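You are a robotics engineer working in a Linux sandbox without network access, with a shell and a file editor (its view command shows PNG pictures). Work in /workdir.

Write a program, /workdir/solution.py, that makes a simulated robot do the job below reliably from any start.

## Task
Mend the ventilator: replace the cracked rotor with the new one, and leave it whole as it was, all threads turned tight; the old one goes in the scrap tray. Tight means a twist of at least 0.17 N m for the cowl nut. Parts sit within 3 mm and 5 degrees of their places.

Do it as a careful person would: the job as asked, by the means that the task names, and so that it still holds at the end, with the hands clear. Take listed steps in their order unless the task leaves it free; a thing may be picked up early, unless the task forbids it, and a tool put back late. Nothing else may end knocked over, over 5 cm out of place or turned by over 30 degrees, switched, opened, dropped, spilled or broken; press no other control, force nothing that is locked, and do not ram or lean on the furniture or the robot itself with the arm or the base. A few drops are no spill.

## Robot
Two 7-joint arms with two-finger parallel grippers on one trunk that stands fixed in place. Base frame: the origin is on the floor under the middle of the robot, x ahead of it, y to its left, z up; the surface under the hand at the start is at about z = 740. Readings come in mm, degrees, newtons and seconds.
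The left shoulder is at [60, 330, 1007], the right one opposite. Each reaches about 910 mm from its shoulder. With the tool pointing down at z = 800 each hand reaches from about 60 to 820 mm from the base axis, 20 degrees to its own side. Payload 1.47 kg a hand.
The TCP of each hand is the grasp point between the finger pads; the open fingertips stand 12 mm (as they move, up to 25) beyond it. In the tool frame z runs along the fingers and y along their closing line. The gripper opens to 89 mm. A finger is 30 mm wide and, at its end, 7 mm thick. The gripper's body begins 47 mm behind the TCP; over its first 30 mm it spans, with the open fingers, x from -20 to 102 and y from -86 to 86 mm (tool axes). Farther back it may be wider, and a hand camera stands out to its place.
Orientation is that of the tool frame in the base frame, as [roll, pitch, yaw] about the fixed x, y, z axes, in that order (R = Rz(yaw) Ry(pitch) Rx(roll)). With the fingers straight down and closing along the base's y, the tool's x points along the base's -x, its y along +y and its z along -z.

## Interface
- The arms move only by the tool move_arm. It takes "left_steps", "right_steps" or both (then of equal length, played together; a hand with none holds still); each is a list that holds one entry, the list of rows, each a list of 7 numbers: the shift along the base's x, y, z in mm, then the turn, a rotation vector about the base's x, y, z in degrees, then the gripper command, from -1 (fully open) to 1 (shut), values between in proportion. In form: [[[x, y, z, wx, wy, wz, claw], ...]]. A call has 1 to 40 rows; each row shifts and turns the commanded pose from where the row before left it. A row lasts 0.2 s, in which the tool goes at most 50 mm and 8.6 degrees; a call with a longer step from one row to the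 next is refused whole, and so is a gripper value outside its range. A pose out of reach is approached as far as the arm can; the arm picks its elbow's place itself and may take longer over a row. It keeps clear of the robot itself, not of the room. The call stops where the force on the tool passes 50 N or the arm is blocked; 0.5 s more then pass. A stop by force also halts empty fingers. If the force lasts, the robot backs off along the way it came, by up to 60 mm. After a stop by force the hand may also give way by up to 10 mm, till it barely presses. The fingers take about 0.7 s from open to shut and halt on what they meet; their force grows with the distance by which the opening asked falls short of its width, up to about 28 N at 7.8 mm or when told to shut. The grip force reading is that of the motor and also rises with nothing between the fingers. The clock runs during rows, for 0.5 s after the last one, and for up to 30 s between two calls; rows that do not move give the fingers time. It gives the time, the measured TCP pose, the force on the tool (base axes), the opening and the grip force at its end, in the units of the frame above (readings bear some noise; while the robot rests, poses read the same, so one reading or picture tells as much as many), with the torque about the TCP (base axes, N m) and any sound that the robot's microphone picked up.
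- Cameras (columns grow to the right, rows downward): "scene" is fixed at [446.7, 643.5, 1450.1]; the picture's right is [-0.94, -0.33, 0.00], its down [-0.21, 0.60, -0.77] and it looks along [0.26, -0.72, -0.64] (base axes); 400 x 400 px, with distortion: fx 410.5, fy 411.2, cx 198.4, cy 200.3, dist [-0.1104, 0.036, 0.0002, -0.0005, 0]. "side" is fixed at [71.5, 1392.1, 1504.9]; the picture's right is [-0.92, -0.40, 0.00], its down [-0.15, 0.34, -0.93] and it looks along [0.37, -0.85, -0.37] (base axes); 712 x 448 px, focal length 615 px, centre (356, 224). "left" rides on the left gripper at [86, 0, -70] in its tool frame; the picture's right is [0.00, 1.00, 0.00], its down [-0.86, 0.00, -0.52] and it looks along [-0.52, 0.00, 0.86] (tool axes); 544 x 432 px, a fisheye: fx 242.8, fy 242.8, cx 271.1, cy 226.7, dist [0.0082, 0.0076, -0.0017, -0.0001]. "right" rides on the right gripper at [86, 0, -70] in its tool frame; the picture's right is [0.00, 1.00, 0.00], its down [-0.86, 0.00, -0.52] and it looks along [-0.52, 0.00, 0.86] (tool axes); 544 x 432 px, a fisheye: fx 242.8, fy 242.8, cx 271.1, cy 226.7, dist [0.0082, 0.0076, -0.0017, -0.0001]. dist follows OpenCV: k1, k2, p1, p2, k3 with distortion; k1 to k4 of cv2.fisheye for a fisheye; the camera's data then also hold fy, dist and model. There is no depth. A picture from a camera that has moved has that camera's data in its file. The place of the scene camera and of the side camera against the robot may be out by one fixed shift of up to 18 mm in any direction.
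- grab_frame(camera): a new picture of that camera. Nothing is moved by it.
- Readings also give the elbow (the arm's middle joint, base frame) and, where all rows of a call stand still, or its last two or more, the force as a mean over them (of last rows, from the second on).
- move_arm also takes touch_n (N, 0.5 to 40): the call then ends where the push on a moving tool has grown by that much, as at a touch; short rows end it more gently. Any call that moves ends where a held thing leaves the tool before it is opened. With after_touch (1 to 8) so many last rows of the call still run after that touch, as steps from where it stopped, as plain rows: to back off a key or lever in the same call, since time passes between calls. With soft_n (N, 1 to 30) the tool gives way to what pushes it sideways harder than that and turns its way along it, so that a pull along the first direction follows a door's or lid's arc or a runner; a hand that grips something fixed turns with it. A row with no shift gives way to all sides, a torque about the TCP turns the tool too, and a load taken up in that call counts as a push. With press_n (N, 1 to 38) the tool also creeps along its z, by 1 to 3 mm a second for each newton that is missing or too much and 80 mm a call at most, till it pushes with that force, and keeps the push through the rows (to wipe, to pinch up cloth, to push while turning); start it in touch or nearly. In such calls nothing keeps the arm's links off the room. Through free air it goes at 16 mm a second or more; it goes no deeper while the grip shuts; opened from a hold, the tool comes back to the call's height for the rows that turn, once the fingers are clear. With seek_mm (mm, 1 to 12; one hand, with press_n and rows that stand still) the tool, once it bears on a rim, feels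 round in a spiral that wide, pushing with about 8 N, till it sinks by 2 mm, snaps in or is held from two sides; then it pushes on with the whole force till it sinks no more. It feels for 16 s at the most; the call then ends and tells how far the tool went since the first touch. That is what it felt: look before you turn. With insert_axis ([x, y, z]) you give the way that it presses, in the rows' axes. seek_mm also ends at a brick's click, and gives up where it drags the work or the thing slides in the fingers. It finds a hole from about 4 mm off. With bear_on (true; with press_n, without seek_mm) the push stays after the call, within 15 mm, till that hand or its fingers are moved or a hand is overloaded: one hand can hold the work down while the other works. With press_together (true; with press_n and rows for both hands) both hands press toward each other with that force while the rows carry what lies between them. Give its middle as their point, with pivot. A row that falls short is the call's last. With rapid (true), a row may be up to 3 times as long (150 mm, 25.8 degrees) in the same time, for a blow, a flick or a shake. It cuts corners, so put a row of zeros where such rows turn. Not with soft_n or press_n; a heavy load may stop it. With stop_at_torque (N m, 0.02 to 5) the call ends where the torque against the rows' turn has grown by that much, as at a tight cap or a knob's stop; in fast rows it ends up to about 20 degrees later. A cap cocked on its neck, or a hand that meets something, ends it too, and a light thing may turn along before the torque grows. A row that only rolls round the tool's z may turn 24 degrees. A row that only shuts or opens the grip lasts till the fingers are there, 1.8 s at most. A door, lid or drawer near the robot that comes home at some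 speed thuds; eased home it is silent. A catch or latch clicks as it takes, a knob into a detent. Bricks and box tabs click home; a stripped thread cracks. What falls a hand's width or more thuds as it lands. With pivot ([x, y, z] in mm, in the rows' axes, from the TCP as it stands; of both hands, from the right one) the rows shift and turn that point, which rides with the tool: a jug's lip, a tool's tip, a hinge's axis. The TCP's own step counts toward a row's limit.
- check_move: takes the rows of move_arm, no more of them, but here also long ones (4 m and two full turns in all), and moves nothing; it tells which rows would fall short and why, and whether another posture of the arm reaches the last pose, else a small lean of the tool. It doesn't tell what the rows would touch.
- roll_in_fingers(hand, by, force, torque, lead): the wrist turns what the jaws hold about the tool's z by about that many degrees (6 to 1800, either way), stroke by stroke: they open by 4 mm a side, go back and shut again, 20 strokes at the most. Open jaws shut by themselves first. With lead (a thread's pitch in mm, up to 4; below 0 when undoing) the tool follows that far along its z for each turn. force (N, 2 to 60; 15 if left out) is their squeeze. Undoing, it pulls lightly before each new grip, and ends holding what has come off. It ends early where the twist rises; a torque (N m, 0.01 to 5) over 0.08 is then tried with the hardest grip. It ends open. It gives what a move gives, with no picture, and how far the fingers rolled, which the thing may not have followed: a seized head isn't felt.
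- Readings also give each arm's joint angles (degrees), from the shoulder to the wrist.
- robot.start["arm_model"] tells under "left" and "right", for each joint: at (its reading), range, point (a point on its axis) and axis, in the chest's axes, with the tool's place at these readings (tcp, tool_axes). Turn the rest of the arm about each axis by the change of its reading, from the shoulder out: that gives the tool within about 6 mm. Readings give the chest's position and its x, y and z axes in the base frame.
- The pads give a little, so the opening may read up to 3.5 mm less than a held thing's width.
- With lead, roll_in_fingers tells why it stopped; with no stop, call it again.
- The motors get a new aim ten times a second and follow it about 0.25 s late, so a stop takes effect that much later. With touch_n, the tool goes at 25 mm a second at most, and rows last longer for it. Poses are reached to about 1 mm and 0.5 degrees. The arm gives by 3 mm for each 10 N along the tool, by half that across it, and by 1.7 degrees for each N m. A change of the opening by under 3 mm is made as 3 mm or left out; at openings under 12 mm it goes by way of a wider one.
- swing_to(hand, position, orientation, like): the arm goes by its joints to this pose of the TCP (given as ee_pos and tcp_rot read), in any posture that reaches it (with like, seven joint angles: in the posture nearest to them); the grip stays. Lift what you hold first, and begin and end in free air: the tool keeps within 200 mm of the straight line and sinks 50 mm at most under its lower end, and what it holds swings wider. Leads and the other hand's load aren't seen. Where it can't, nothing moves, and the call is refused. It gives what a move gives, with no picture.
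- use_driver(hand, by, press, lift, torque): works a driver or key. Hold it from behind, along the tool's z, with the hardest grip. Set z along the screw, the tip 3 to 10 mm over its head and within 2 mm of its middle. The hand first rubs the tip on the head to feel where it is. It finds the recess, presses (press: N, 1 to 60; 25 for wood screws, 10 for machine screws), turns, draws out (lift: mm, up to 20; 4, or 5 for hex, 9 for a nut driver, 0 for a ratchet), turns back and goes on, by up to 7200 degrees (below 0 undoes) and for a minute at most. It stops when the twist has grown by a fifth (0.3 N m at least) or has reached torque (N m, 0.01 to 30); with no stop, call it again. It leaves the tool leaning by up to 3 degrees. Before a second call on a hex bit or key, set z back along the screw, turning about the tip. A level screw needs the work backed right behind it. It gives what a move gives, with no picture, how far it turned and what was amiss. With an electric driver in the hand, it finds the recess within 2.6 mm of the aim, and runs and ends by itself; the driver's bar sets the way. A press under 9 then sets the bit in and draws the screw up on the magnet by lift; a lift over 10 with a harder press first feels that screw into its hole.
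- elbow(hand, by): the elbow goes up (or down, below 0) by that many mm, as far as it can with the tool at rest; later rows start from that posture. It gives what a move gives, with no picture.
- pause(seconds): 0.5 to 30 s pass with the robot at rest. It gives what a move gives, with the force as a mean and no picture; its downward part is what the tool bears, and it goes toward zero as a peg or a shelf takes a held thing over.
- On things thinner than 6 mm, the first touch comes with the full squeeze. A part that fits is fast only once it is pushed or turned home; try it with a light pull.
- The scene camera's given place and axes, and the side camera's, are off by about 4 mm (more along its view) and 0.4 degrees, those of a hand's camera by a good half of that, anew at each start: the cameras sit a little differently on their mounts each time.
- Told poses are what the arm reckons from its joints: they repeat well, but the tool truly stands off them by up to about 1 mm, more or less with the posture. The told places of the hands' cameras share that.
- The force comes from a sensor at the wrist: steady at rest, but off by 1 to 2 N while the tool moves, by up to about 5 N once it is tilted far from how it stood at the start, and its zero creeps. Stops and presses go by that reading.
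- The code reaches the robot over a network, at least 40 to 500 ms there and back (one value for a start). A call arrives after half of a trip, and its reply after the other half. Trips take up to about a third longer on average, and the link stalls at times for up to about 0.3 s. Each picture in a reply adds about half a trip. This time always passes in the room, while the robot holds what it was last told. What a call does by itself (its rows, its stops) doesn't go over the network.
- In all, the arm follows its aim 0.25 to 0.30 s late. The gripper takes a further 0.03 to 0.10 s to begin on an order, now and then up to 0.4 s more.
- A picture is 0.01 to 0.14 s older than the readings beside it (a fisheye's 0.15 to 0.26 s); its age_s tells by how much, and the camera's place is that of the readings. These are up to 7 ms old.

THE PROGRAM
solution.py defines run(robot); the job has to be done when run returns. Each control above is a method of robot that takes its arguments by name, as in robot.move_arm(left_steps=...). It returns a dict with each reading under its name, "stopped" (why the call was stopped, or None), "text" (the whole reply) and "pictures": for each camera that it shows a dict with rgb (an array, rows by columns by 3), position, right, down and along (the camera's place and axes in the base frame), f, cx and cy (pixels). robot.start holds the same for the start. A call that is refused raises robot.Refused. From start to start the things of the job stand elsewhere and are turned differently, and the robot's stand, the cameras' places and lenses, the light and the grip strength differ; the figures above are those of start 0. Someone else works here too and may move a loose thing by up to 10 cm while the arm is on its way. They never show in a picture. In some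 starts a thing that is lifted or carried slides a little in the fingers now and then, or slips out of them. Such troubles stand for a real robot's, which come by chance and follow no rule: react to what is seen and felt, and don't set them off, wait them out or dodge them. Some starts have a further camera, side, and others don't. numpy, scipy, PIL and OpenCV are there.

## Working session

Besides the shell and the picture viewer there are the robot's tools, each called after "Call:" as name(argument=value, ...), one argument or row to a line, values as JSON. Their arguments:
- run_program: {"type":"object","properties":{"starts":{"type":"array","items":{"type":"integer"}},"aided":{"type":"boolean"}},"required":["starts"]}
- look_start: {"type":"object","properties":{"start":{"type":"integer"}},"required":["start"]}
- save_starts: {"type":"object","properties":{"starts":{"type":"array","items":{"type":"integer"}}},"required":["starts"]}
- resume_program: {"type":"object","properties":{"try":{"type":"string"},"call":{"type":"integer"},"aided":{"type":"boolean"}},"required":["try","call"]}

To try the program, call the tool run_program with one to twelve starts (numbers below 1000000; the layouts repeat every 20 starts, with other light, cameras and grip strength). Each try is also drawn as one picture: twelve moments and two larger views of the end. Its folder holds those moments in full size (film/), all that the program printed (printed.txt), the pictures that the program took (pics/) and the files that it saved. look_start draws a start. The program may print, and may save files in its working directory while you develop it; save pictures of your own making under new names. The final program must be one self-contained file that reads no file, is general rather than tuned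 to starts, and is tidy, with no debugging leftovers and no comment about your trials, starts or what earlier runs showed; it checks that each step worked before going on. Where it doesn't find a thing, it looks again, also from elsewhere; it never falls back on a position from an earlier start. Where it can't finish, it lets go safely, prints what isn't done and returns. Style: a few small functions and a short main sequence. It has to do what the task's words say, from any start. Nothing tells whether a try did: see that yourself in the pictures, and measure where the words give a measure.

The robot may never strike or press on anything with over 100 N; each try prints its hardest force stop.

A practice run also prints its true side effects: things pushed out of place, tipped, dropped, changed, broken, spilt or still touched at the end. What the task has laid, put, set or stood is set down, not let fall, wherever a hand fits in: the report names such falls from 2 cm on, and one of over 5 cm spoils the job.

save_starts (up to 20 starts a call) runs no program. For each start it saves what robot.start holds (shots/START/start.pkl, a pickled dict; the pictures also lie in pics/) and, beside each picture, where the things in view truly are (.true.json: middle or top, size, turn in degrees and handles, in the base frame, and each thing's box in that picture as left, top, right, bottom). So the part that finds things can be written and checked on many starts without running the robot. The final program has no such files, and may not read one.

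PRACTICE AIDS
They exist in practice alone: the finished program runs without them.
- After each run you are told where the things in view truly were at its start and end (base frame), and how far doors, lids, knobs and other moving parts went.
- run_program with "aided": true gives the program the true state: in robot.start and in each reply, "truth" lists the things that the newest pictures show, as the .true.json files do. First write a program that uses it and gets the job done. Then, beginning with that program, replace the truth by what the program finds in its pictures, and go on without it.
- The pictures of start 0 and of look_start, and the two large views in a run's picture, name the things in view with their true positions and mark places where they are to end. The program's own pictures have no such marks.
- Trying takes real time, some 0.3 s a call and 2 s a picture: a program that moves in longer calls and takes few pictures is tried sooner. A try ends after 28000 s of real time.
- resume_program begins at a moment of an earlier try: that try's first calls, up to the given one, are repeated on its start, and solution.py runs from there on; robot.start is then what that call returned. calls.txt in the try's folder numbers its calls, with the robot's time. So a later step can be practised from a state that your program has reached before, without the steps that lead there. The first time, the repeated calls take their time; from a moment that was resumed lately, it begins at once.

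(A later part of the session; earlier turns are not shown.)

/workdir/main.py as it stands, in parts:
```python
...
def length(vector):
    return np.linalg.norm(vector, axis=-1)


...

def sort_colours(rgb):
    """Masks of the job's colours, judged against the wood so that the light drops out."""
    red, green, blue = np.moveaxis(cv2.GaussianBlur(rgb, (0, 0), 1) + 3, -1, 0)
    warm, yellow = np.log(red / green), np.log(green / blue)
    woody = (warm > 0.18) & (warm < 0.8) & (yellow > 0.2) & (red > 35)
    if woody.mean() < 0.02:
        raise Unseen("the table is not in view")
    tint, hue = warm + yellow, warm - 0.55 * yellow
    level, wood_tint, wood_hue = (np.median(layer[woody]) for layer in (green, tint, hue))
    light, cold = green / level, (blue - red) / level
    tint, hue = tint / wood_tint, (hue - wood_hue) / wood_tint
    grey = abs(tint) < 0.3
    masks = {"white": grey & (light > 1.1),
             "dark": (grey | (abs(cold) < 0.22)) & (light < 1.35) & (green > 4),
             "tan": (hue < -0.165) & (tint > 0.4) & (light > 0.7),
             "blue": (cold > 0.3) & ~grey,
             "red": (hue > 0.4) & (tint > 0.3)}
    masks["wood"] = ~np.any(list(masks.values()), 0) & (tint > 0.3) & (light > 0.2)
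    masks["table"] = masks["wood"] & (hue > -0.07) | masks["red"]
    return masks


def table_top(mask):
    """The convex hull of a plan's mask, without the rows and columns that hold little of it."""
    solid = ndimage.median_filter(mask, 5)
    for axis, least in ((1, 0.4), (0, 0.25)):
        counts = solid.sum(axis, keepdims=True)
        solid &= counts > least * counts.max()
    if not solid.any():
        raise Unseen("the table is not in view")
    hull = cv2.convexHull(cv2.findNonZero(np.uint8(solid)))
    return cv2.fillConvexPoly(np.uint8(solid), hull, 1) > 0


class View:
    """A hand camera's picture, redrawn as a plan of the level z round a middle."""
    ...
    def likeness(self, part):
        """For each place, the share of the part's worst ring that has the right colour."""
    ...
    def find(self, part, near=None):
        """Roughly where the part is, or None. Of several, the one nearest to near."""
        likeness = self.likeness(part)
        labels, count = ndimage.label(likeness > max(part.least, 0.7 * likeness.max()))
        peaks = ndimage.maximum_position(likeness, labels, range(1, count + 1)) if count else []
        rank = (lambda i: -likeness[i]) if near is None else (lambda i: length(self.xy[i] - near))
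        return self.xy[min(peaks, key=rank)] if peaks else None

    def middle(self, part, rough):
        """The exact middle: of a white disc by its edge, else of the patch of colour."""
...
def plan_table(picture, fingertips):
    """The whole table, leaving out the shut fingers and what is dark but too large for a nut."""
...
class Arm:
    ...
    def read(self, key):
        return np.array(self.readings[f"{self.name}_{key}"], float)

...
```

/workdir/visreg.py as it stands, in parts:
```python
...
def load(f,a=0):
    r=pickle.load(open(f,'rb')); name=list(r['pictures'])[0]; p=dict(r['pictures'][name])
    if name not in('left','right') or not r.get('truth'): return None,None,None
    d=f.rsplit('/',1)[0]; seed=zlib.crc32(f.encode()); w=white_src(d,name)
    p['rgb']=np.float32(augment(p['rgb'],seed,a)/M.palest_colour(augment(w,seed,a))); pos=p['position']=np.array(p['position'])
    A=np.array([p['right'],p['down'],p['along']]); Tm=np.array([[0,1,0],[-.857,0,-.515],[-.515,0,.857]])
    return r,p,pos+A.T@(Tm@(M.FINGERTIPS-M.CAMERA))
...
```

```bash
cd /workdir && sed -n 520,1030p main.py
```

```text
        room = ndimage.distance_transform_edt(np.pad(self.bare, 1))[1:-1, 1:-1] * self.plan.cell
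        margins = [3 * (room - max(part.radius + 28, 60)), xy[..., 0] - 340]
        if part in (OLD_ROTOR, NEW_ROTOR):
            margins += [arm.spare_reach(xy) - 40 for arm in self.arms]
        else:
            margins += [self.hand.spare_reach(xy) - 90, (xy - self.vent) @ aside - part.radius - 100]
        cost = length(xy - near) - 30 * np.minimum(margins, 0).sum(0)
        spot = xy.reshape(-1, 2)[cost.argmin()]
        self.bare &= length(xy - spot) > part.radius + 20
        return spot

    def look_at_vent(self):
        """Measure the ventilator's middle and the line of its studs, and see what is on it."""
        if self.vent is None:
            self.vent = self.search(COWL)
            if self.vent[1] < -30:
                self.helper, self.hand = self.arms
                self.clear_for(self.hand)
        picture = self.hand.look_down(self.vent, NUT_SEAT if self.topmost is COWL else FLANGE_TOP)
        if View(picture, self.vent, FLANGE_TOP).find(BASE) is None:
            self.vent, view = self.locate(self.hand, COWL, self.vent, COWL_SEAT)
            angle, period = view.mark_angle(self.vent, 60, 72, 2), 180
            self.topmost = COWL
        else:
            self.vent, view = self.locate(self.hand, BASE, self.vent)
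            angle, period = view.mark_angle(self.vent, 76, 84, 4) + 45, 90
            self.topmost = next((rotor for rotor in (OLD_ROTOR, NEW_ROTOR)
                                 if view.share(rotor.rings[0][0], self.vent, 35) > 0.2), BASE)
        known = angle if self.stud_line is None else self.stud_line
        self.stud_line = known + wrap(angle - known, period)
        self.nuts = [end for end in (1, -1)
                     if self.topmost is COWL and view.share("dark", self.stud(end), 13) > 0.4]

    def expect(self, topmost, nuts=0):
        self.look_at_vent()
        if self.topmost is not topmost or len(self.nuts) != nuts:
            raise Trouble(f"the ventilator shows its {self.topmost.name} and {len(self.nuts)} nuts")

    def stud(self, end):
        return self.vent + end * STUD_RADIUS * unit(self.stud_line)

    def hold_down(self, corner, spot, lean, wrist, opening):
        """Lay a corner of the helper's leaning fingers on a spot of the ventilator."""
        arm, back = self.helper, at(-unit(self.approach), 0)
        swerve = self.approach - arm.yaw_at(self.vent, 0)
        flip = 1 if swerve * arm.side > 0 else -1
        arm.point, arm.lean = np.array(corner), tilt_towards(swerve, lean)
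        arm.swing(at(arm.shoulder + [540, 0], TABLE + 190), swerve + arm.side * wrist,
                  [15, 0, 135, -150 * flip, 30, wrist - 30 * flip])
        arm.opening, arm.lean = opening, tilt_towards(self.approach, lean)
        yaw = self.approach + arm.side * wrist
        arm.move(at(spot + 60 * back, CLEAR + 40), yaw)
        self.held_at = spot
        arm.move(spot + 14 * back + 10 * UP, yaw, step=15)
        arm.move(spot + 6 * UP, yaw, step=5, rest=2)
        arm.tare()
        if abs(arm.lower(spot[2] - 7) - spot[2]) > 4:
            raise Trouble("the helping hand did not find the ventilator")
        arm.press(15)

    def hold_flange(self):
        spot = at(self.vent - 85.5 * unit(self.approach), FLANGE_TOP)
        self.hold_down([0, -6 * self.helper.side, 23], spot, lean=50, wrist=-90, opening=0)
        self.helper.picture(set_white=True)

    def hold_screen(self):
        spot = at(self.vent - 17 * unit(self.approach), SCREEN_TOP)
        self.hold_down([15, 0, 12], spot, lean=62, wrist=0, opening=89)

    def release_hold(self):
        if self.held_at is not None:
            arm, back = self.helper, at(-unit(self.approach), 0)
            if length(arm.place - self.held_at) < 10 and arm.push > 3:
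                arm.press(0)
            arm.move(at(arm.place, self.held_at[2] + 7), step=3)
            arm.move(self.held_at + 16 * back + 12 * UP, step=8)
            arm.move(at(self.held_at + 100 * back, CLEAR + 40), step=25)
            self.held_at = None

    def make_safe(self):
        """Take the forces off, put down what is carried and lift the hands."""
        for arm in [self.hand] if self.held_at is not None else self.arms:
            if abs(arm.push) > 4 and arm.place[2] < CLEAR:
                arm.press(0)
            if not arm.load:
                arm.let_go()
        self.release_hold()
        for arm in self.arms:
            if arm.load:
                self.clear_for(arm)
                set_down(arm, self.free_spot(arm.load, arm.place[:2]), slack=25)
            arm.rise(CLEAR)


# ---------------------------------------------------------------- handling

def reach_round(arm, part, foot, yaw):
    """Bring the open fingers down on both sides of a part."""
    tips = foot + (part.tips + 15 * np.sin(np.radians(length(arm.lean)))) * UP
    arm.rise(CLEAR)
    arm.opening = part.width + 15
    arm.travel(tips + 30 * UP, yaw)
    arm.tare()
    if arm.move(tips, yaw, step=5, touch_n=6) or arm.push > 4:
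        raise Trouble(f"the fingers met something over the {part.name}")
    arm.settle(tips, within=0.6)


def grasp(arm, part, foot, wrist=120, goal=None):
    """Take a loose part. The hand leans outwards if the part or its goal is too far to reach."""
    farthest = foot if goal is None else min(foot, goal, key=arm.spare_reach)
    lean = np.clip(-arm.spare_reach(farthest) / 2.2, 0, 40)
    arm.lean = tilt_towards(arm.yaw_at(farthest, 0), lean)
    reach_round(arm, part, foot, arm.yaw_at(farthest, 180) if lean else arm.yaw_at(foot, wrist))
    arm.shut_on(part)
    across = arm.rotation.apply([0, 1, 0])
    arm.take(part, foot + across * ((arm.place - foot) @ across))


def pick_up(bench, arm, part, rough, goal=None):
    """Look closely at a part on the table and take it, the fingers where there is most room."""
    xy, view = bench.locate(arm, part, rough)

    def room(wrist):
        sides = arm.yaw_at(xy, wrist) + np.r_[50:131:10, 230:311:10]
        beside = xy + unit(sides)[:, None] * (part.radius + np.array([[9], [16], [23]]))
        return view.sample(view.masks["wood"], beside).mean() - abs(wrist - 130) / 3000

    grasp(arm, part, at(xy, TABLE), max(range(60, 240, 10), key=room) if part is NUT else 130, goal)
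    vacated = length(bench.plan.xy - xy) < 1.2 * part.radius + 8
    bench.plan.masks[part.rings[0][0]] &= ~vacated
    bench.bare |= vacated
    return xy, view


def set_down(arm, xy, z=TABLE, slack=13):
    """Let go only once the part stands, no more than slack from the height at which it should."""
    arm.travel(at(xy, z + 45), step=30)
    arm.move(at(xy, z + 12), step=5, touch_n=5)
    if abs(arm.lower(z - slack - 3, step=1.5) - z) > slack:
        raise Trouble(f"the {arm.load.name} found no footing")
    arm.let_go()
    arm.rise(CLEAR)


def within_reach(bench, arm, part):
    """Where a part lies for this arm to take; the nearer arm brings it there if need be."""
    xy = bench.search(part)
    if arm.spare_reach(xy) < 0:
        carrier = max(bench.arms, key=lambda each: each.spare_reach(xy))
        bench.clear_for(carrier)
        spot = bench.free_spot(part, xy)
        pick_up(bench, carrier, part, xy)
        set_down(carrier, spot)
        xy = spot
    bench.clear_for(arm)
    return xy


def perch_on_pins(arm, xy, yaw, perch):
    """Rest the part in the hand on top of its pins to learn its height: it may have slid."""
    arm.travel(at(xy + [4, 0], STUD_TOP + 4), yaw, step=30)
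    if not -6 < arm.lower(perch - 8, step=1.5) - perch < 18:
        raise Trouble(f"the {arm.load.name} did not find its pins")
    arm.take(arm.load, at(arm.place, perch))
    arm.move(at(arm.place, perch + 4), step=3)


def feel_home(arm, xy, yaw, perch, seat, sway):
    """Lower the part in the hand onto its pins, swaying it here and there till it sinks."""
    for offset in search_pattern(1.5):
        perch_on_pins(arm, xy, yaw, perch)
        arm.settle(at(xy + offset, perch + 4), yaw)
        if arm.lower(seat - 4, step=0.7) > seat + 3:
            arm.add_push(4)
            arm.play([[0, 0, 0, 0, 0, way * sway / 4] for way in np.repeat([1, -1, -1, 1], 4)])
            arm.lower(seat - 4, step=0.7)
        if arm.place[2] < seat + 3:
            return arm.let_go()
        arm.move(at(arm.place, perch + 10), step=3)
    raise Trouble(f"the {arm.load.name} does not go on")


def regrip_nut(arm, foot, way):
    """Open, wind the wrist back and grip again, for a stroke that way (1 undoes, -1 does up)."""
    arm.let_go()
    arm.roll(arm.yaw_at(foot, 180) - way * STROKE / 2 - arm.yaw)
    arm.settle(foot + NUT.tips * UP, within=0.8)
    arm.shut_on(NUT)


def loosen(bench, stud):
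    """Undo a tight nut till it runs freely."""
    arm, foot = bench.hand, at(stud, NUT_SEAT)
    reach_round(arm, NUT, foot, arm.yaw_at(foot, 120))
    for _ in range(4):
        bench.helper.press(15)
        regrip_nut(arm, foot, 1)
        if not arm.roll(STROKE, THREAD_PITCH / 2, rate=15, rest=2) and abs(arm.twist) < 0.08:
            return arm.let_go()
    raise Trouble("the nut does not come loose")


def run_off(arm, stud):
    """Turn a loose nut past the end of its thread, and only then lift it, straight up."""
    foot = at(stud, NUT_SEAT)
    reach_round(arm, NUT, foot, arm.yaw_at(foot, 120))
    for climbed in np.arange(2, 12) * THREAD_PITCH * STROKE / 360:
        regrip_nut(arm, foot + min(climbed, 5) * UP, 1)
        if arm.roll(STROKE, rate=20, stop_at_torque=0.08):
            raise Trouble("the nut runs stiffly")
        if climbed > STUD_TOP - NUT_SEAT - THREAD_PITCH:
            arm.move(arm.place + 4.5 * UP, step=5, rest=2)
            if arm.push > -1.3 and not arm.move(arm.place + 8 * UP, step=2, touch_n=2.5):
                return arm.take(NUT, arm.place - NUT.tips * UP)
            arm.move(foot + (5 + NUT.tips) * UP, step=2)
    raise Trouble("the nut does not come off")


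def start_thread(arm, stud):
    """Set the nut in the hand on a stud and turn it till the thread has taken."""
    arm.travel(at(stud, CLEAR), arm.yaw + arm.yaw_at(stud, 0) - arm.yaw_at(arm.place, 0), step=30)
    above = STUD_TOP + 11
    for offset in search_pattern(1.8):
        arm.roll(arm.yaw_at(stud, 180) + 90 - arm.yaw)
        arm.settle(at(stud + offset, above))
        if abs(arm.lower(STUD_TOP - 12, step=0.8) - STUD_TOP) > 9:
            break
        arm.load = None
        arm.tare()
        arm.add_push(3)
        arm.roll(-180, -THREAD_PITCH / 2, rate=8, stop_at_torque=0.08)
        if arm.is_fast():
            arm.add_push(2 - arm.push)
            return arm.let_go()
        arm.load, above = NUT, arm.place[2] + 2
    raise Trouble("the nut does not take the thread")


def tighten(bench):
    """Turn the gripped nut on in small steps; True once it has borne the full twist twice."""
    arm, twists = bench.hand, []
    bench.helper.press(15)
    while len(twists) < 16 and sum(twist > TIGHT for twist in twists) < 2:
        arm.roll(-2.5, rate=1.5, rest=1)
        twists.append(arm.twist)
    return sorted(twists)[-2] > 0.85 * TIGHT


def screw_down(bench, stud):
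    """Run a nut down its stud and turn it tight."""
    arm, foot = bench.hand, at(stud, NUT_SEAT + 0.5)
    reach_round(arm, NUT, foot, arm.yaw_at(foot, 150))
    for _ in range(14):
        bench.helper.press(15)
        regrip_nut(arm, foot, -1)
        if arm.roll(20 - STROKE, -0.7, rate=8, stop_at_torque=0.12) and tighten(bench):
            return arm.let_go()
    raise Trouble("the nut does not come tight")


def touch_top(arm, xy, z):
    """Lay the shut fingertips on a thing; gives how much higher than z it stands."""
    arm.rise(CLEAR)
    arm.grip(0)
    arm.travel(at(xy, CLEAR + 5))
    return arm.lower(z - 8, step=1.5) - z


def pull_off_spindle(bench):
    """Pull the cracked rotor harder and harder while the helper bears on the screen's rim."""
    arm, foot = bench.hand, at(bench.vent, ROTOR_SEAT)
    yaw = arm.yaw + wrap(bench.approach + 180 - arm.yaw)
    arm.travel(at(bench.vent, CLEAR + 130), yaw)
    bench.hold_screen()
    reach_round(arm, OLD_ROTOR, foot, yaw)
    arm.shut_on(OLD_ROTOR)
    start = arm.place[2]
    for _ in range(18):
        bench.helper.press(np.clip(8 - 1.25 * arm.push, 15, 38))
        arm.add_push(-3)
        if arm.place[2] > start + 4 and arm.push > -4:
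            arm.take(OLD_ROTOR, arm.place - OLD_ROTOR.tips * UP)
            bench.clear_for(arm)
            return arm.move(at(foot, SCREEN_TOP + 5), step=4)
    raise Trouble("the cracked rotor does not come off")


def touch_seated(bench, part, seat, top):
    """Lay the fingertips on a part that was put on. One that lies askew is taken up again."""
    arm = bench.hand
    proud = touch_top(arm, bench.vent, top)
    if abs(proud) > 4:
        xy = bench.locate(arm, part._replace(rings=part.rings[:-1]), bench.vent, seat)[0]
        grasp(arm, part, at(xy, seat + proud - 2))
        raise Trouble(f"the {part.name} lay askew")


def press_home(bench):
    """Push the new rotor down its spindle till it snaps, and try it with a pull."""
    arm = bench.hand
    touch_seated(bench, NEW_ROTOR, ROTOR_SEAT, HUB_TOP)
    arm.tare()
    for force in range(10, 39, 4):
        arm.add_push(force - arm.push)
        if "snap" in arm.readings["text"]:
            break
    arm.press(0)
    arm.rise(HUB_TOP + 6)
    reach_round(arm, NEW_ROTOR, at(bench.vent, ROTOR_SEAT), arm.yaw)
    arm.shut_on(NEW_ROTOR)
    fast = arm.is_fast()
    arm.move(at(arm.place, ROTOR_SEAT + NEW_ROTOR.tips), step=2)
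    arm.let_go()
    if not fast:
        raise Trouble("the new rotor has not snapped home")


def shift_vent(bench, goal):
    """Slide the closed ventilator over the table by its knob."""
    arm = bench.hand
    grasp(arm, COWL, at(bench.vent, COWL_SEAT), goal=goal)
    arm.load = None
    arm.move(at(goal, COWL_SEAT), step=8)
    bench.vent = arm.place[:2]
    arm.let_go()


def turn_vent(bench, turn):
    """Turn the closed ventilator by its knob. Two grips, crosswise, draw it under the fingers,
    so that its middle is known by feel."""
    arm = bench.hand
    grasp(arm, COWL, at(bench.vent, COWL_SEAT), wrist=90)
    foot = arm.place
    arm.let_go()
    arm.roll(90 * arm.side)
    arm.settle(foot + COWL.tips * UP)
    arm.shut_on(COWL)
    yaw = arm.yaw
    arm.roll(turn, rate=6, rest=2)
    bench.vent = arm.place[:2]
    bench.stud_line += arm.yaw - yaw
    arm.let_go()


def free_approach(bench):
    """The heading along which the helper can come in low without meeting the tray or the rotor."""
    swerves = np.arange(-36, 37, 3)
    headings = bench.helper.yaw_at(bench.vent, 0) + swerves
    lanes = bench.vent - unit(headings)[:, None] * np.arange(150, 200, 10)[:, None]
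    things = ndimage.binary_opening(bench.plan.masks["red"] | bench.plan.masks["blue"])
    room = bench.plan.sample(ndimage.distance_transform_edt(~things) * bench.plan.cell, lanes)
    strain = 0.2 * abs(swerves - 15 * bench.helper.side)
    return headings[np.argmax(np.minimum(room.min(1), 45) - strain)]


# ---------------------------------------------------------------- the steps

def line_up_vent(bench):
    """Bring the ventilator within reach, its studs square to the way the helper comes in.
    Where it is then felt and where it is seen gives the error of the camera's mount."""
    arm = bench.hand
    bench.home = bench.home or (bench.vent, bench.stud_line)
    for each, needed in ((bench.helper, -110), (arm, STUD_RADIUS + 10)):
        too_far = needed - each.spare_reach(bench.vent)
        if too_far > 10:
            shift_vent(bench, bench.vent - too_far * unit(each.yaw_at(bench.vent, 0)))
            bench.look_at_vent()
    bench.approach = free_approach(bench)
    turn_vent(bench, wrap(bench.approach + 90 - bench.stud_line, 180))
    felt = bench.vent
    bench.look_at_vent()
    if length(bench.vent - felt) > 9 or abs(wrap(bench.approach + 90 - bench.stud_line, 180)) > 8:
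        raise Trouble("the ventilator did not follow the hand")
    arm.camera_error += arm.rotation.inv().apply(at(bench.vent - felt, 0))


def take_off_nuts(bench):
    arm = bench.hand
    bench.hold_flange()
    for end in bench.nuts:
        bench.look_at_vent()
        loosen(bench, bench.stud(end))
    arm.rise(CLEAR)
    bench.clear_for(arm)
    for end in bench.nuts:
        bench.look_at_vent()
        run_off(arm, bench.stud(end))
        set_down(arm, bench.free_spot(NUT, bench.vent - [150, 0]))
    bench.expect(COWL)


def take_off_cowl(bench):
    arm = bench.hand
    if bench.topmost is COWL:
        grasp(arm, COWL, at(bench.vent, COWL_SEAT))
        arm.move(arm.place + 16 * UP, step=2, rest=2)
        if arm.push < -3:
            arm.move(at(arm.place, COWL_SEAT), step=2)
            arm.let_go()
            raise Trouble("the base comes up with the cowl")
        set_down(arm, bench.free_spot(COWL, bench.vent))
    bench.expect(OLD_ROTOR)


def pull_old_rotor(bench):
    if bench.topmost is not OLD_ROTOR:
        return
    arm, tray = bench.hand, bench.search(TRAY)
    if arm.spare_reach(tray) > 15:
        goal = at(bench.locate(arm, TRAY, tray)[0], TRAY_FLOOR)
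    else:
        goal = at(bench.free_spot(OLD_ROTOR, (bench.vent + tray) / 2), TABLE)
    pull_off_spindle(bench)
    set_down(arm, goal[:2], goal[2])
    bench.expect(BASE)


def scrap_old_rotor(bench):
    tray = bench.search(TRAY)
    arm = max(bench.arms, key=lambda each: each.spare_reach(tray))
    if bench.plan.find(OLD_ROTOR) is not None:
        rotor = within_reach(bench, arm, OLD_ROTOR)
        tray = bench.locate(arm, TRAY, tray)[0]
        pick_up(bench, arm, OLD_ROTOR, rotor, tray)
        set_down(arm, tray, TRAY_FLOOR)
    bench.clear_for(arm)
    bench.locate(arm, SCRAPPED, tray, TRAY_FLOOR)


def fit_new_rotor(bench):
    arm = bench.hand
    if bench.topmost is BASE:
        pick_up(bench, arm, NEW_ROTOR, within_reach(bench, arm, NEW_ROTOR))
        yaw = arm.yaw_at(bench.vent, 130)
        feel_home(arm, bench.vent, yaw, SPINDLE_TOP, ROTOR_SEAT + 2, sway=24)
        bench.expect(NEW_ROTOR)
    press_home(bench)


def fit_cowl(bench):
    arm = bench.hand
    if bench.topmost is NEW_ROTOR:
        cowl, view = pick_up(bench, arm, COWL, within_reach(bench, arm, COWL))
        yaw = arm.yaw + wrap(bench.stud_line - view.mark_angle(cowl, 60, 68, 2), 180)
        feel_home(arm, bench.vent, yaw, COWL_SEAT + 11, COWL_SEAT, sway=6)
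    bench.expect(COWL)
    touch_seated(bench, COWL, COWL_SEAT, KNOB_TOP)


def fit_nuts(bench):
    """Start both nuts, turn them tight, and try the first once more."""
    arm = bench.hand
    for end in {1, -1} - set(bench.nuts):
        pick_up(bench, arm, NUT, within_reach(bench, arm, NUT))
        start_thread(arm, bench.stud(end))
        bench.expect(COWL, len(bench.nuts) + 1)
    bench.hold_flange()
    for end in (-1, 1, -1):
        bench.look_at_vent()
        screw_down(bench, bench.stud(end))
        if touch_top(arm, bench.stud(end), NUT_TOP) > 2.5:
            loosen(bench, bench.stud(end))
            run_off(arm, bench.stud(end))
            raise Trouble("a nut jammed above its seat")


def put_vent_back(bench):
    place, stud_line = bench.home
    if abs(stud_line - bench.stud_line) > 3:
        turn_vent(bench, stud_line - bench.stud_line)
    if length(place - bench.vent) > 3:
        shift_vent(bench, place)
    bench.expect(COWL, nuts=2)


STEPS = [("line up the ventilator", line_up_vent),
         ("take off the nuts", take_off_nuts),
         ("take off the cowl", take_off_cowl),
         ("pull the cracked rotor", pull_old_rotor),
         ("put the cracked rotor in the scrap tray", scrap_old_rotor),
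         ("press the new rotor on", fit_new_rotor),
         ("put the cowl on", fit_cowl),
         ("screw the nuts on tight", fit_nuts),
         ("put the ventilator back as it stood", put_vent_back)]


def attempt(robot, bench, title, step):
    """Do a step from a fresh look at the table, again if it goes wrong; True when it is done."""
    bench.viewpoint = 0
    for _ in range(6):
        try:
            bench.make_safe()
            bench.survey()
            bench.look_at_vent()
            step(bench)
            return True
        except (Trouble, robot.Refused) as trouble:
            print(f"Trying to {title}: {trouble}")
            bench.viewpoint += isinstance(trouble, Unseen)
    return False


def run(robot):
    bench = Bench(robot)
    for number, (title, step) in enumerate(STEPS):
        if not attempt(robot, bench, title, step):
            print("Not done:", "; ".join(title for title, _ in STEPS[number:]))
            break
    attempt(robot, bench, "clear the hands", lambda _: bench.hand.stand_aside())
```

```bash
cd /workdir && export OMP_NUM_THREADS=1 OPENBLAS_NUM_THREADS=1; nproc; cat visreg.py; cat dev/tail.py; ls; ls runs 2>/dev/null | tail -30
```

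```text
1
"""regression of the vision on saved pictures: python3 visreg.py [aug strength] [every nth]"""
import sys,glob,pickle,numpy as np,cv2,zlib
from multiprocessing import Pool
import main as M
AUG=float(sys.argv[1]) if len(sys.argv)>1 and __name__=='__main__' else 0
EDGE={0: 440, 1: 387, 2: 337, 3: 290, 4: 287, 5: 290, 6: 385, 7: 237, 8: 292, 9: 385, 10: 435, 11: 287, 12: 435, 13: 290, 14: 292, 15: 435, 16: 340, 17: 345, 18: 287, 19: 387}
def augment(rgb,seed,a):
    if not a: return rgb
    g=np.random.default_rng(seed); x=np.float32(rgb)/255
    x=x**np.exp(g.uniform(-.15,.15)*a)*np.exp(g.uniform(-.08,.08,3)*a+g.uniform(-.3,.12)*a)
    m=x.mean(2,keepdims=True); x=m+(x-m)*np.exp(g.uniform(-.12,.12)*a)
    x=cv2.GaussianBlur(x,(0,0),0.01+g.uniform(0,.8)*a)+g.normal(0,g.uniform(0,.015)*a,x.shape)
    return np.uint8(np.clip(x*255+.5,0,255))
import functools
@functools.lru_cache(4)
def white_src(d,name):
    best=None
    for f in sorted(glob.glob(d+'/g*.pkl')):
        r=pickle.load(open(f,'rb'))
        if name in r['pictures']:
            x=r['pictures'][name]['rgb']
            if name=='left': return x
            q=np.percentile(x.min(2),99.5)/np.median(x.min(2))
            if best is None or q>best[0]: best=q,x
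    return best[1]
def load(f,a=0):
    r=pickle.load(open(f,'rb')); name=list(r['pictures'])[0]; p=dict(r['pictures'][name])
    if name not in('left','right') or not r.get('truth'): return None,None,None
    d=f.rsplit('/',1)[0]; seed=zlib.crc32(f.encode()); w=white_src(d,name)
    p['rgb']=np.float32(augment(p['rgb'],seed,a)/M.palest_colour(augment(w,seed,a))); pos=p['position']=np.array(p['position'])
    A=np.array([p['right'],p['down'],p['along']]); Tm=np.array([[0,1,0],[-.857,0,-.515],[-.515,0,.857]])
    return r,p,pos+A.T@(Tm@(M.FINGERTIPS-M.CAMERA))
def one(f):
    try: return _one(f)
    except M.Trouble as t: return [('-trouble',1,f)]
def _one(f):
    r,p,tips=load(f,AUG); out=[]
    if r is None: return out
    pos=p['position']; T=lambda n:[np.array(t.get('centre') or t['top'],float) for t in r['truth'] if t['name']==n and t.get('tilt',0)<10]
    nuts=T('cowl nut'); b=T('vent base'); c=T('vent cowl')
    things=[(M.NUT,'nut',[n for n in nuts if 740<n[2]<750]),(M.NEW_ROTOR,'new',[n for n in T('rotor') if n[2]<753]),(M.OLD_ROTOR,'old',[n for n in T('cracked rotor') if n[2]<753]),
      (M.SCRAPPED,'scrapped',[n for n in T('cracked rotor') if 753<n[2]<760]),(M.TRAY,'tray',T('scrap')),(M.COWL,'cowl',c)]
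    if pos[2]>1150:
        v=M.plan_table(p,tips); s=int(f.split('start')[1].split('/')[0])
        out.append(('-edge overshoot',EDGE[s%20]-v.xy[v.masks['wood']][:,0].min(),f))
        out.append(('-edge undershoot',v.xy[np.any(list(v.masks.values()),0)&(abs(v.xy[...,1]-400)<20)][:,0].min()-EDGE[s%20],f))
        if abs(pos[1]-120)>10: return out
        out.append(('left end %02d'%(s%20),v.xy[v.masks['wood']][:,1].max(),f))
        for part,n,xs in things:
            L=v.likeness(part); far=np.ones(L.shape,bool)
            for x in xs:
                d=M.length(v.xy-x[:2]); far&=d>part.radius+30
                if (d<15).any(): out.append(('survey '+n,L[d<max(15,part.radius/2)].max(),f))
            if n=='nut' and b and c and M.length(b[0][:2]-c[0][:2])>10: far&=M.length(v.xy-b[0][:2])>100
            if xs or n in('old','nut'): out.append(('-survey false '+n,L[far].max(),f))
        return out
    for part,n,xs in things:
        for x in xs:
            if M.length(x[:2]-pos[:2])<(110 if n=='nut' else 40) and pos[2]<1065:
                z=740+part.face+(36 if x[2]>780 else 0)
                v=M.View(p,pos[:2],z); L=v.likeness(part); d=M.length(v.xy-x[:2]); out.append(('close '+n,L[d<20].max(),f))
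                if L[d<20].max()>0.3 and M.length(x[:2]-pos[:2])<15: out.append(('-err '+n,M.length(v.middle(part,v.find(part,x[:2]))-x[:2]),f))
    if b and M.length(b[0][:2]-pos[:2])<15:
        B=b[0]; on=any(M.length(np.array(t['centre'][:2])-B[:2])<20 for t in r['truth'] if t['name']=='vent cowl')
        v=M.View(p,pos[:2],M.FLANGE_TOP); out.append(('-base when cowl on' if on else 'base',v.likeness(M.BASE).max(),f))
        if on:
            v=M.View(p,pos[:2],M.COWL_SEAT+20); m=v.middle(M.COWL,B[:2]); a=v.mark_angle(m,60,72,2)
            for e in (1,-1):
                s=m+e*64*M.unit(a); has=any(M.length(np.array(t['centre'][:2])-s)<15 for t in r['truth'] if t['name']=='cowl nut')
                out.append(('nut on stud' if has else '-bare stud',v.share('dark',s,13),f))
        else:
            for col,n in(('tan','cracked rotor'),('blue','rotor')):
                has=any(M.length(np.array(t['centre'][:2])-B[:2])<30 for t in r['truth'] if t['name']==n)
                out.append((col+' on base' if has else '-no '+col+' on base',v.share(col,B[:2],35),f))
    return out
if __name__=='__main__':
    fs=sorted(f for f in glob.glob('runs/02[5-9]*/g*.pkl')+glob.glob('runs/0[3-9]*/g*.pkl') if '/030_' not in f)[::int(sys.argv[2]) if len(sys.argv)>2 else 1]
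    with Pool(2) as P: res=sum(P.map(one,fs,chunksize=20),[])
    print({k[-2:]:[int(g([r[1] for r in res if r[0]==k])) for g in(min,max)] for k in sorted({r[0] for r in res}) if 'left end' in k})
    for k in sorted({r[0] for r in res if 'left end' not in r[0] and not('survey' in r[0] and 'scrapped' in r[0])},key=lambda k:k.strip('-').split()[::-1]):
        x=sorted([r for r in res if r[0]==k],key=lambda r:r[1]*(-1 if k[0]=='-' else 1)); u={}
        for r in x: u.setdefault(r[2].split('/')[1][-3:],r)
        print(k,len(x),'med %.2f |'%np.median([r[1] for r in x]),' '.join('%.2f(%s)'%(r[1],r[2][5:-4].replace('_start','s')) for r in list(u.values())[:2]))

# ================= development only
import pickle as _pk, traceback as _tb
np.set_printoptions(suppress=True,precision=2,linewidth=250)
_log=open('log.txt','w'); _S={'truth':{},'n':0,'clock':0}
def _p(*a): print(_S['n'],'%.0f'%_S['clock'],*a,file=_log,flush=True)
def _tr(r): return '; '.join(f"{t['name'].replace('vent ','').replace('cowl n','n')} {[int(x) for x in t.get('centre',[])]} y{t['yaw']:.0f}"+(f" t{t['tilt']}" if t.get('tilt') else '') for t in r.get('truth',[]) if t['name'] not in ('scrap','vent leaflet'))
class _Robot:
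    def __init__(s,r): s.r=r; s.start=r.start; s.Refused=r.Refused; s.calls=[]
    def __getattr__(s,k):
        def f(**kw):
            _S['n']+=1
            r=getattr(s.r,k)(**kw); _S['clock']=r.get('clock',_S['clock']); _S['last']=r
            s.calls.append((_S['n'],k,kw,{a:b for a,b in r.items() if a!='pictures'}))
            if k=='grab_frame': _pk.dump(r,open('g%04d.pkl'%_S['n'],'wb')); _pk.dump(s.calls,open('calls.pkl','wb'))
            ex=[l for l in r['text'].split('\n') if 'heard' in l or 'reach' in l]
            if ex or (r['stopped'] and 'asked' not in r['stopped']): _p('   !!',ex,r['stopped'] or '',_tr(r) if r['stopped'] else '')
            return r
        return f
def _wrap(owner,name,show):
    g=globals() if owner is None else None
    f=g[name] if g else getattr(owner,name)
    def w(*a,**k):
        out=f(*a,**k); show(out,*a,**k); return out
    if g: g[name]=w
    else: setattr(owner,name,w)
_wrap(Arm,'lower',lambda o,s,z,**k:_p('  lower',s.name,s.place))
_wrap(Arm,'is_fast',lambda o,s:_p('  fast',o,'%.1f'%s.push,s.place))
_wrap(Arm,'take',lambda o,s,p,f:_p('  take',p.name,f,s.point))
_wrap(Arm,'roll',lambda o,s,a,*r,**k:s.opening==0 and s.read('gripper_width')>5 and _p('  roll %.0f'%a,o,'yaw %.0f push %.1f twist %.2f'%(s.yaw,s.push,s.twist),s.place))
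_wrap(Bench,'locate',lambda o,s,a,p,*r,**k:_p('  locate',p.name,o[0],'%.2f'%o[1].likeness(p).max()))
_wrap(Bench,'search',lambda o,s,p,*r,**k:_p('  search',p.name,o,'%.2f'%s.plan.likeness(p).max()))
_wrap(Bench,'look_at_vent',lambda o,s,**k:_p('  vent',s.vent,'%.1f'%s.stud_line,s.topmost.name,s.nuts,_tr(_S['last'])))
_wrap(Bench,'free_spot',lambda o,s,p,*r,**k:_p('  spot',p.name,o))
_wrap(Bench,'hold_down',lambda o,s,*r,**k:_p('  hold %.0f'%s.approach,s.helper.place,s.helper.read('wrist_force'),s.helper.read('joint angles').round()))
def attempt(robot, bench, title, step, *arguments):
    bench.viewpoint=0
    for _ in range(6):
        try:
            _p('==',title)
            bench.make_safe()
            bench.survey(); bench.look_at_vent()
            step(bench, *arguments)
            return True
        except (Trouble, robot.Refused) as trouble:
            print(_S['n'],f"{title}: {str(trouble)[:80]}"); _p('TROUBLE',trouble,[f'{f.name}:{f.lineno}' for f in _tb.extract_tb(trouble.__traceback__) if f.name!='w'],_tr(_S['last']))
            bench.viewpoint += isinstance(trouble, Unseen)
    return False
_run=run
def run(robot):
    r=_Robot(robot)
    try: _run(r)
    finally: _pk.dump(r.calls,open('calls.pkl','wb'))
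base.py
cl.py
cr.py
dev
ed.py
ev.py
exp_insert.py
fits.py
geo.py
huestat.py
kick.py
ld.py
lg.sh
lightstat.py
main.py
mont.py
my
nutshare.py
nutstat.py
pics
pp.sh
probes.py
pv.py
rel.py
rel2.py
runs
scr.py
shots
show.py
slides.py
solution.py
start0
svshow.py
t.py
tr.py
tw.py
visreg.py
wbstat.py
030_start162
030_start168
030_start171
030_start177
031_start180
031_start181
031_start182
031_start183
031_start184
031_start185
031_start186
031_start187
031_start188
031_start189
031_start190
031_start191
032_start192
032_start193
032_start194
032_start195
032_start196
032_start197
033_start203
033_start204
033_start210
033_start211
033_start212
033_start214
033_start215
033_start216
```

```bash
cd /workdir && export OMP_NUM_THREADS=1 OPENBLAS_NUM_THREADS=1; time python3 visreg.py 1 2>&1 | tail -60
```

```text
{'00': [745, 762], '01': [757, 762], '02': [757, 762], '03': [797, 797], '04': [797, 797], '05': [797, 797], '06': [710, 717], '07': [755, 762], '08': [797, 797], '09': [797, 797], '10': [755, 765], '11': [797, 797], '12': [710, 717], '13': [797, 797], '14': [705, 712], '15': [797, 797], '16': [797, 797], '17': [705, 712], '18': [707, 710], '19': [705, 717]}
base 718 med 0.89 | 0.78(028s156/g0235) 0.79(031s180/g0196)
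blue on base 304 med 0.77 | 0.42(032s192/g0379) 0.45(032s197/g0428)
-no blue on base 414 med 0.00 | 0.01(028s154/g0239) 0.00(028s159/g0246)
tan on base 162 med 0.72 | 0.62(031s185/g0194) 0.68(028s165/g0199)
-no tan on base 556 med 0.00 | 0.00(028s156/g0235) 0.00(032s196/g0301)
close cowl 1725 med 0.81 | 0.65(031s185/g0464) 0.69(027s145/g0432)
-err cowl 1705 med 2.32 | 5.81(027s147/g0038) 4.76(028s160/g0611)
-survey false cowl 620 med 0.12 | 0.47(031s186/g0263) 0.45(032s192/g0253)
survey cowl 620 med 0.97 | 0.34(033s212/g0074) 0.73(033s203/g0071)
close new 83 med 0.75 | 0.73(027s142/g0253) 0.73(032s194/g0288)
-err new 83 med 2.35 | 6.28(027s147/g0252) 5.51(028s155/g0292)
-survey false new 375 med 0.00 | 0.03(027s140/g0008) 0.03(031s187/g0174)
survey new 375 med 0.83 | 0.74(027s151/g0008) 0.76(031s191/g0198)
close nut 163 med 0.98 | 0.68(028s163/g0324) 0.69(033s203/g0381)
-err nut 98 med 2.35 | 4.58(027s147/g0456) 3.94(028s160/g0382)
-survey false nut 622 med 0.23 | 0.55(032s196/g0533) 0.46(027s143/g0063)
survey nut 739 med 0.80 | 0.56(029s148/g0429) 0.59(027s149/g0158)
close old 42 med 0.74 | 0.52(031s181/g0251) 0.72(027s142/g0230)
-err old 42 med 2.33 | 11.03(031s181/g0251) 5.66(027s145/g0254)
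-survey false old 622 med 0.09 | 0.23(033s203/g0230) 0.20(031s183/g0192)
survey old 35 med 0.75 | 0.50(028s150/g0238) 0.53(031s182/g0246)
-base when cowl on 1652 med 0.06 | 0.10(032s195/g0660) 0.10(031s185/g0395)
-edge overshoot 643 med -2.50 | 7.50(033s216/g0303) 5.00(027s140/g0224)
close scrapped 36 med 0.63 | 0.60(028s158/g0266) 0.60(031s182/g0270)
-err scrapped 36 med 2.36 | 5.24(033s214/g0333) 5.22(027s150/g0262)
-bare stud 932 med 0.01 | 0.12(031s185/g0173) 0.09(028s159/g0365)
nut on stud 2372 med 0.90 | 0.59(027s145/g0157) 0.73(032s196/g0651)
close tray 122 med 1.00 | 0.71(027s142/g0244) 0.72(028s153/g0282)
-err tray 108 med 2.25 | 5.61(033s214/g0315) 5.42(027s147/g0209)
-survey false tray 622 med 0.17 | 0.28(033s214/g0688) 0.26(033s212/g0058)
survey tray 622 med 0.77 | 0.63(028s160/g0349) 0.63(031s190/g0365)
-edge undershoot 643 med 2.50 | 10.50(026s127/g0033) 8.00(026s131/g0008)
real	5m30.804s
user	9m43.241s
sys	0m46.510s
```

```bash
cd /workdir && cat show.py; export OMP_NUM_THREADS=1 OPENBLAS_NUM_THREADS=1; python3 show.py "cracked rotor" 1 031s181/g0251 028s150/g0238 && cp dev/_v.png dev/_v1.png; python3 show.py "vent cowl" 1 033s212/g0074 031s186/g0263
```

```text
"""python3 show.py thing aug run/gNNNN ..."""
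import sys,numpy as np,cv2
import main as M, visreg as V
ims=[]
for a in sys.argv[3:]:
    d,n=a.split('/'); r,p,tips=V.load(f"runs/{d.replace('s','_start')}/{n}.pkl",float(sys.argv[2]))
    t=[t for t in r['truth'] if t['name']==sys.argv[1]][0]; c=np.array(t.get('centre') or t['top'])[:2]
    v=M.plan_table(p,tips) if p['position'][2]>1150 else M.View(p,p['position'][:2],750)
    im=np.clip(v.rgb,0,255).astype(np.uint8); m=np.zeros_like(im)
    for k,col in dict(white=(255,255,255),dark=(0,200,0),tan=(200,200,0),blue=(0,0,255),red=(255,0,0),wood=(120,70,30)).items(): m[v.masks[k]]=col
    g=np.float32((c+np.stack(np.meshgrid(*[np.arange(-125,125)]*2,indexing='ij'),-1)-v.xy[0,0])/v.cell)
    ims.append(np.vstack([cv2.remap(x,g[...,1],g[...,0],cv2.INTER_NEAREST) for x in(im,m)]))
cv2.imwrite('dev/_v.png',np.hstack(ims)[...,::-1])
```

View /workdir/dev/_v1.png

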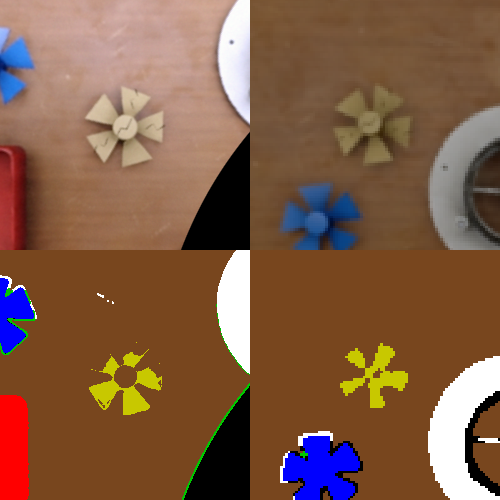

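View /workdir/dev/_v.png

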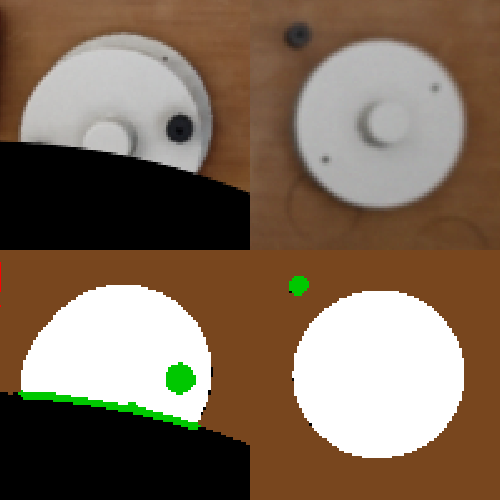

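```bash
cd /workdir && export OMP_NUM_THREADS=1 OPENBLAS_NUM_THREADS=1; cat > tanstat.py <<'EOF'
import sys,glob,pickle,numpy as np,cv2,os
import main as M, visreg as V
# cache close-ups and surveys with the cracked rotor lying on the table
if not os.path.exists('dev/tanlist.pkl'):
    L=[]
    for f in sorted(glob.glob('runs/02[5-9]*/g*.pkl')+glob.glob('runs/0[3-9]*/g*.pkl')):
        r=pickle.load(open(f,'rb')); name=list(r['pictures'])[0]; pos=np.array(r['pictures'][name]['position'])
        for t in r.get('truth',[]):
            if t['name']=='cracked rotor' and t['centre'][2]<753 and (pos[2]>1150 or M.length(pos[:2]-t['centre'][:2])<15): L.append((f,np.array(t['centre'][:2]),pos[2]>1150))
    pickle.dump(L,open('dev/tanlist.pkl','wb'))
L=pickle.load(open('dev/tanlist.pkl','rb'))
for aug in (0,1):
    rows=[]
    for f,c,sv in L:
        r,p,tips=V.load(f,aug)
        v=M.View(p,(540,0),750,half=(320,800),cell=2.5) if sv else M.View(p,c,750)
        red,green,blue=np.moveaxis(cv2.GaussianBlur(v.rgb,(0,0),1)+3,-1,0)
        warm,yellow=np.log(red/green),np.log(green/blue)
        woody=(warm>0.18)&(warm<0.8)&(yellow>0.2)&(red>35)
        tint,hue=warm+yellow,warm-0.55*yellow
        wt,wh=np.median(tint[woody]),np.median(hue[woody])
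        h=(hue-wh)/wt; d=M.length(v.xy-c)
        ang=np.degrees(np.arctan2(warm,yellow)); ang-=np.median(ang[woody])
        ring=(d>52)&(d<70)&(tint/wt>0.4)&(h<0.3)
        rows.append((sv,np.percentile(h[d<35],35),np.percentile(h[ring],2),np.percentile(ang[d<35],35),np.percentile(ang[ring],2),wt,f[5:-4]))
    for sv in (0,1):
        R=[x for x in rows if x[0]==sv]; A=np.array([x[1:6] for x in R])
        print(aug,sv,len(R),'rotor h',np.percentile(A[:,0],[0,50,90,100]).round(3),'wood2%',np.percentile(A[:,1],[0,10,50]).round(3),'| rotor ang',np.percentile(A[:,2],[0,50,90,100]).round(1),'wood',np.percentile(A[:,3],[0,10,50]).round(1), R[A[:,0].argmax()][6])
EOF
time python3 tanstat.py
```

```text
0 0 42 rotor h [-0.35  -0.282 -0.246 -0.223] wood2% [-0.113 -0.071 -0.046] | rotor ang [-26.3 -21.9 -20.1 -16.5] wood [-8.2 -7.  -4.7] 025_start121/g0272
0 1 36 rotor h [-0.272 -0.222 -0.194 -0.183] wood2% [-0.058 -0.044 -0.031] | rotor ang [-22.8 -18.3 -16.3 -15.5] wood [-3.9 -2.9 -1.1] 032_start192/g0253
1 0 42 rotor h [-0.349 -0.278 -0.251 -0.225] wood2% [-0.115 -0.088 -0.053] | rotor ang [-27.2 -21.6 -19.7 -15.9] wood [-9.3 -7.4 -5.1] 031_start181/g0251
1 1 36 rotor h [-0.265 -0.218 -0.184 -0.173] wood2% [-0.06  -0.054 -0.039] | rotor ang [-21.7 -18.1 -15.5 -14.3] wood [-4.3 -3.2 -1. ] 028_start150/g0238
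real	0m18.635s
user	0m15.817s
sys	0m2.294s
```

```bash
cd /workdir && export OMP_NUM_THREADS=1 OPENBLAS_NUM_THREADS=1; cat > tanstat2.py <<'EOF'
import sys,glob,pickle,numpy as np,cv2,os,re
import main as M, visreg as V
from scipy import ndimage
L=pickle.load(open('dev/tanlist.pkl','rb'))
src=open('main.py').read()
fn=src[src.index('def sort_colours'):src.index('def table_top')]
if not os.path.exists('dev/svlist.pkl'):
    S=[]
    for f in sorted(glob.glob('runs/02[5-9]*/g*.pkl')+glob.glob('runs/0[3-9]*/g*.pkl')):
        r=pickle.load(open(f,'rb')); name=list(r['pictures'])[0]; pos=np.array(r['pictures'][name]['position'])
        if pos[2]>1150 and r.get('truth') and '/030_' not in f: S.append(f)
    pickle.dump(S,open('dev/svlist.pkl','wb'))
S=pickle.load(open('dev/svlist.pkl','rb'))[::4]
P={(f,a):V.load(f,a) for f,_,_ in L for a in (0,1)}
Q={f:V.load(f,1) for f in S}
for th in (0.165,0.15,0.135,0.12):
    exec(fn.replace('-0.165','-%f'%th),M.__dict__)
    out={}
    for f,c,sv in L:
      for a in (0,1):
        r,p,tips=P[f,a]
        v=M.plan_table(dict(p,rgb=p['rgb'].copy()),tips) if sv else M.View(p,c,750)
        lk=v.likeness(M.OLD_ROTOR); d=M.length(v.xy-c)
        out.setdefault('sv' if sv else 'close',[]).append(lk[d<20].max())
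        if not sv:
            m=v.middle(M.OLD_ROTOR,v.find(M.OLD_ROTOR,c)); out.setdefault('err',[]).append(M.length(m-c))
    for f in S:
        r,p,tips=Q[f]; v=M.plan_table(dict(p,rgb=p['rgb'].copy()),tips); lk=v.likeness(M.OLD_ROTOR)
        for t in r['truth']:
            if t['name']=='cracked rotor' and t['centre'][2]<753: lk[M.length(v.xy-t['centre'][:2])<75]=0
        out.setdefault('false',[]).append(lk.max())
    print(th,{k:np.percentile(x,[0,50,90,100]).round(2).tolist() for k,x in out.items()})
EOF
time python3 tanstat2.py
```

```text
0.165 {'close': [0.53, 0.74, 0.76, 0.77], 'err': [0.19, 2.23, 4.98, 10.9], 'sv': [0.5, 0.75, 0.81, 0.85], 'false': [0.0, 0.09, 0.13, 0.19]}
0.15 {'close': [0.55, 0.75, 0.77, 0.78], 'err': [0.27, 2.21, 4.92, 10.74], 'sv': [0.64, 0.78, 0.83, 0.87], 'false': [0.0, 0.1, 0.14, 0.18]}
0.135 {'close': [0.56, 0.76, 0.78, 0.79], 'err': [0.35, 2.23, 4.87, 10.5], 'sv': [0.7, 0.81, 0.86, 0.9], 'false': [0.0, 0.11, 0.15, 0.26]}
0.12 {'close': [0.58, 0.77, 0.79, 0.79], 'err': [0.24, 2.25, 4.92, 10.33], 'sv': [0.74, 0.83, 0.88, 0.91], 'false': [0.0, 0.11, 0.18, 0.44]}
real	1m35.803s
user	1m27.655s
sys	0m6.388s
```

```bash
cd /workdir && export OMP_NUM_THREADS=1 OPENBLAS_NUM_THREADS=1; sed -i "s/for th in (0.165,0.15,0.135,0.12):/for th,ti in ((0.165,0.35),(0.165,0.3),(0.155,0.33),(0.15,0.3)):/; s/exec(fn.replace('-0.165','-%f'%th),/exec(fn.replace('-0.165','-%f'%th).replace('tint > 0.4','tint > %f'%ti),/; s/print(th,/print(th,ti,/" tanstat2.py; time python3 tanstat2.py
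```

```text
0.165 0.35 {'close': [0.63, 0.74, 0.76, 0.77], 'err': [0.19, 2.19, 4.75, 5.7], 'sv': [0.5, 0.75, 0.81, 0.85], 'false': [0.0, 0.09, 0.13, 0.19]}
0.165 0.3 {'close': [0.7, 0.74, 0.76, 0.77], 'err': [0.19, 2.19, 4.75, 5.7], 'sv': [0.5, 0.75, 0.81, 0.85], 'false': [0.0, 0.09, 0.13, 0.19]}
0.155 0.33 {'close': [0.69, 0.75, 0.76, 0.78], 'err': [0.26, 2.21, 4.78, 5.72], 'sv': [0.6, 0.77, 0.83, 0.86], 'false': [0.0, 0.1, 0.14, 0.19]}
0.15 0.3 {'close': [0.72, 0.75, 0.77, 0.78], 'err': [0.27, 2.17, 4.77, 5.7], 'sv': [0.64, 0.78, 0.83, 0.87], 'false': [0.0, 0.1, 0.14, 0.19]}
real	1m38.739s
user	1m27.954s
sys	0m6.568s
```

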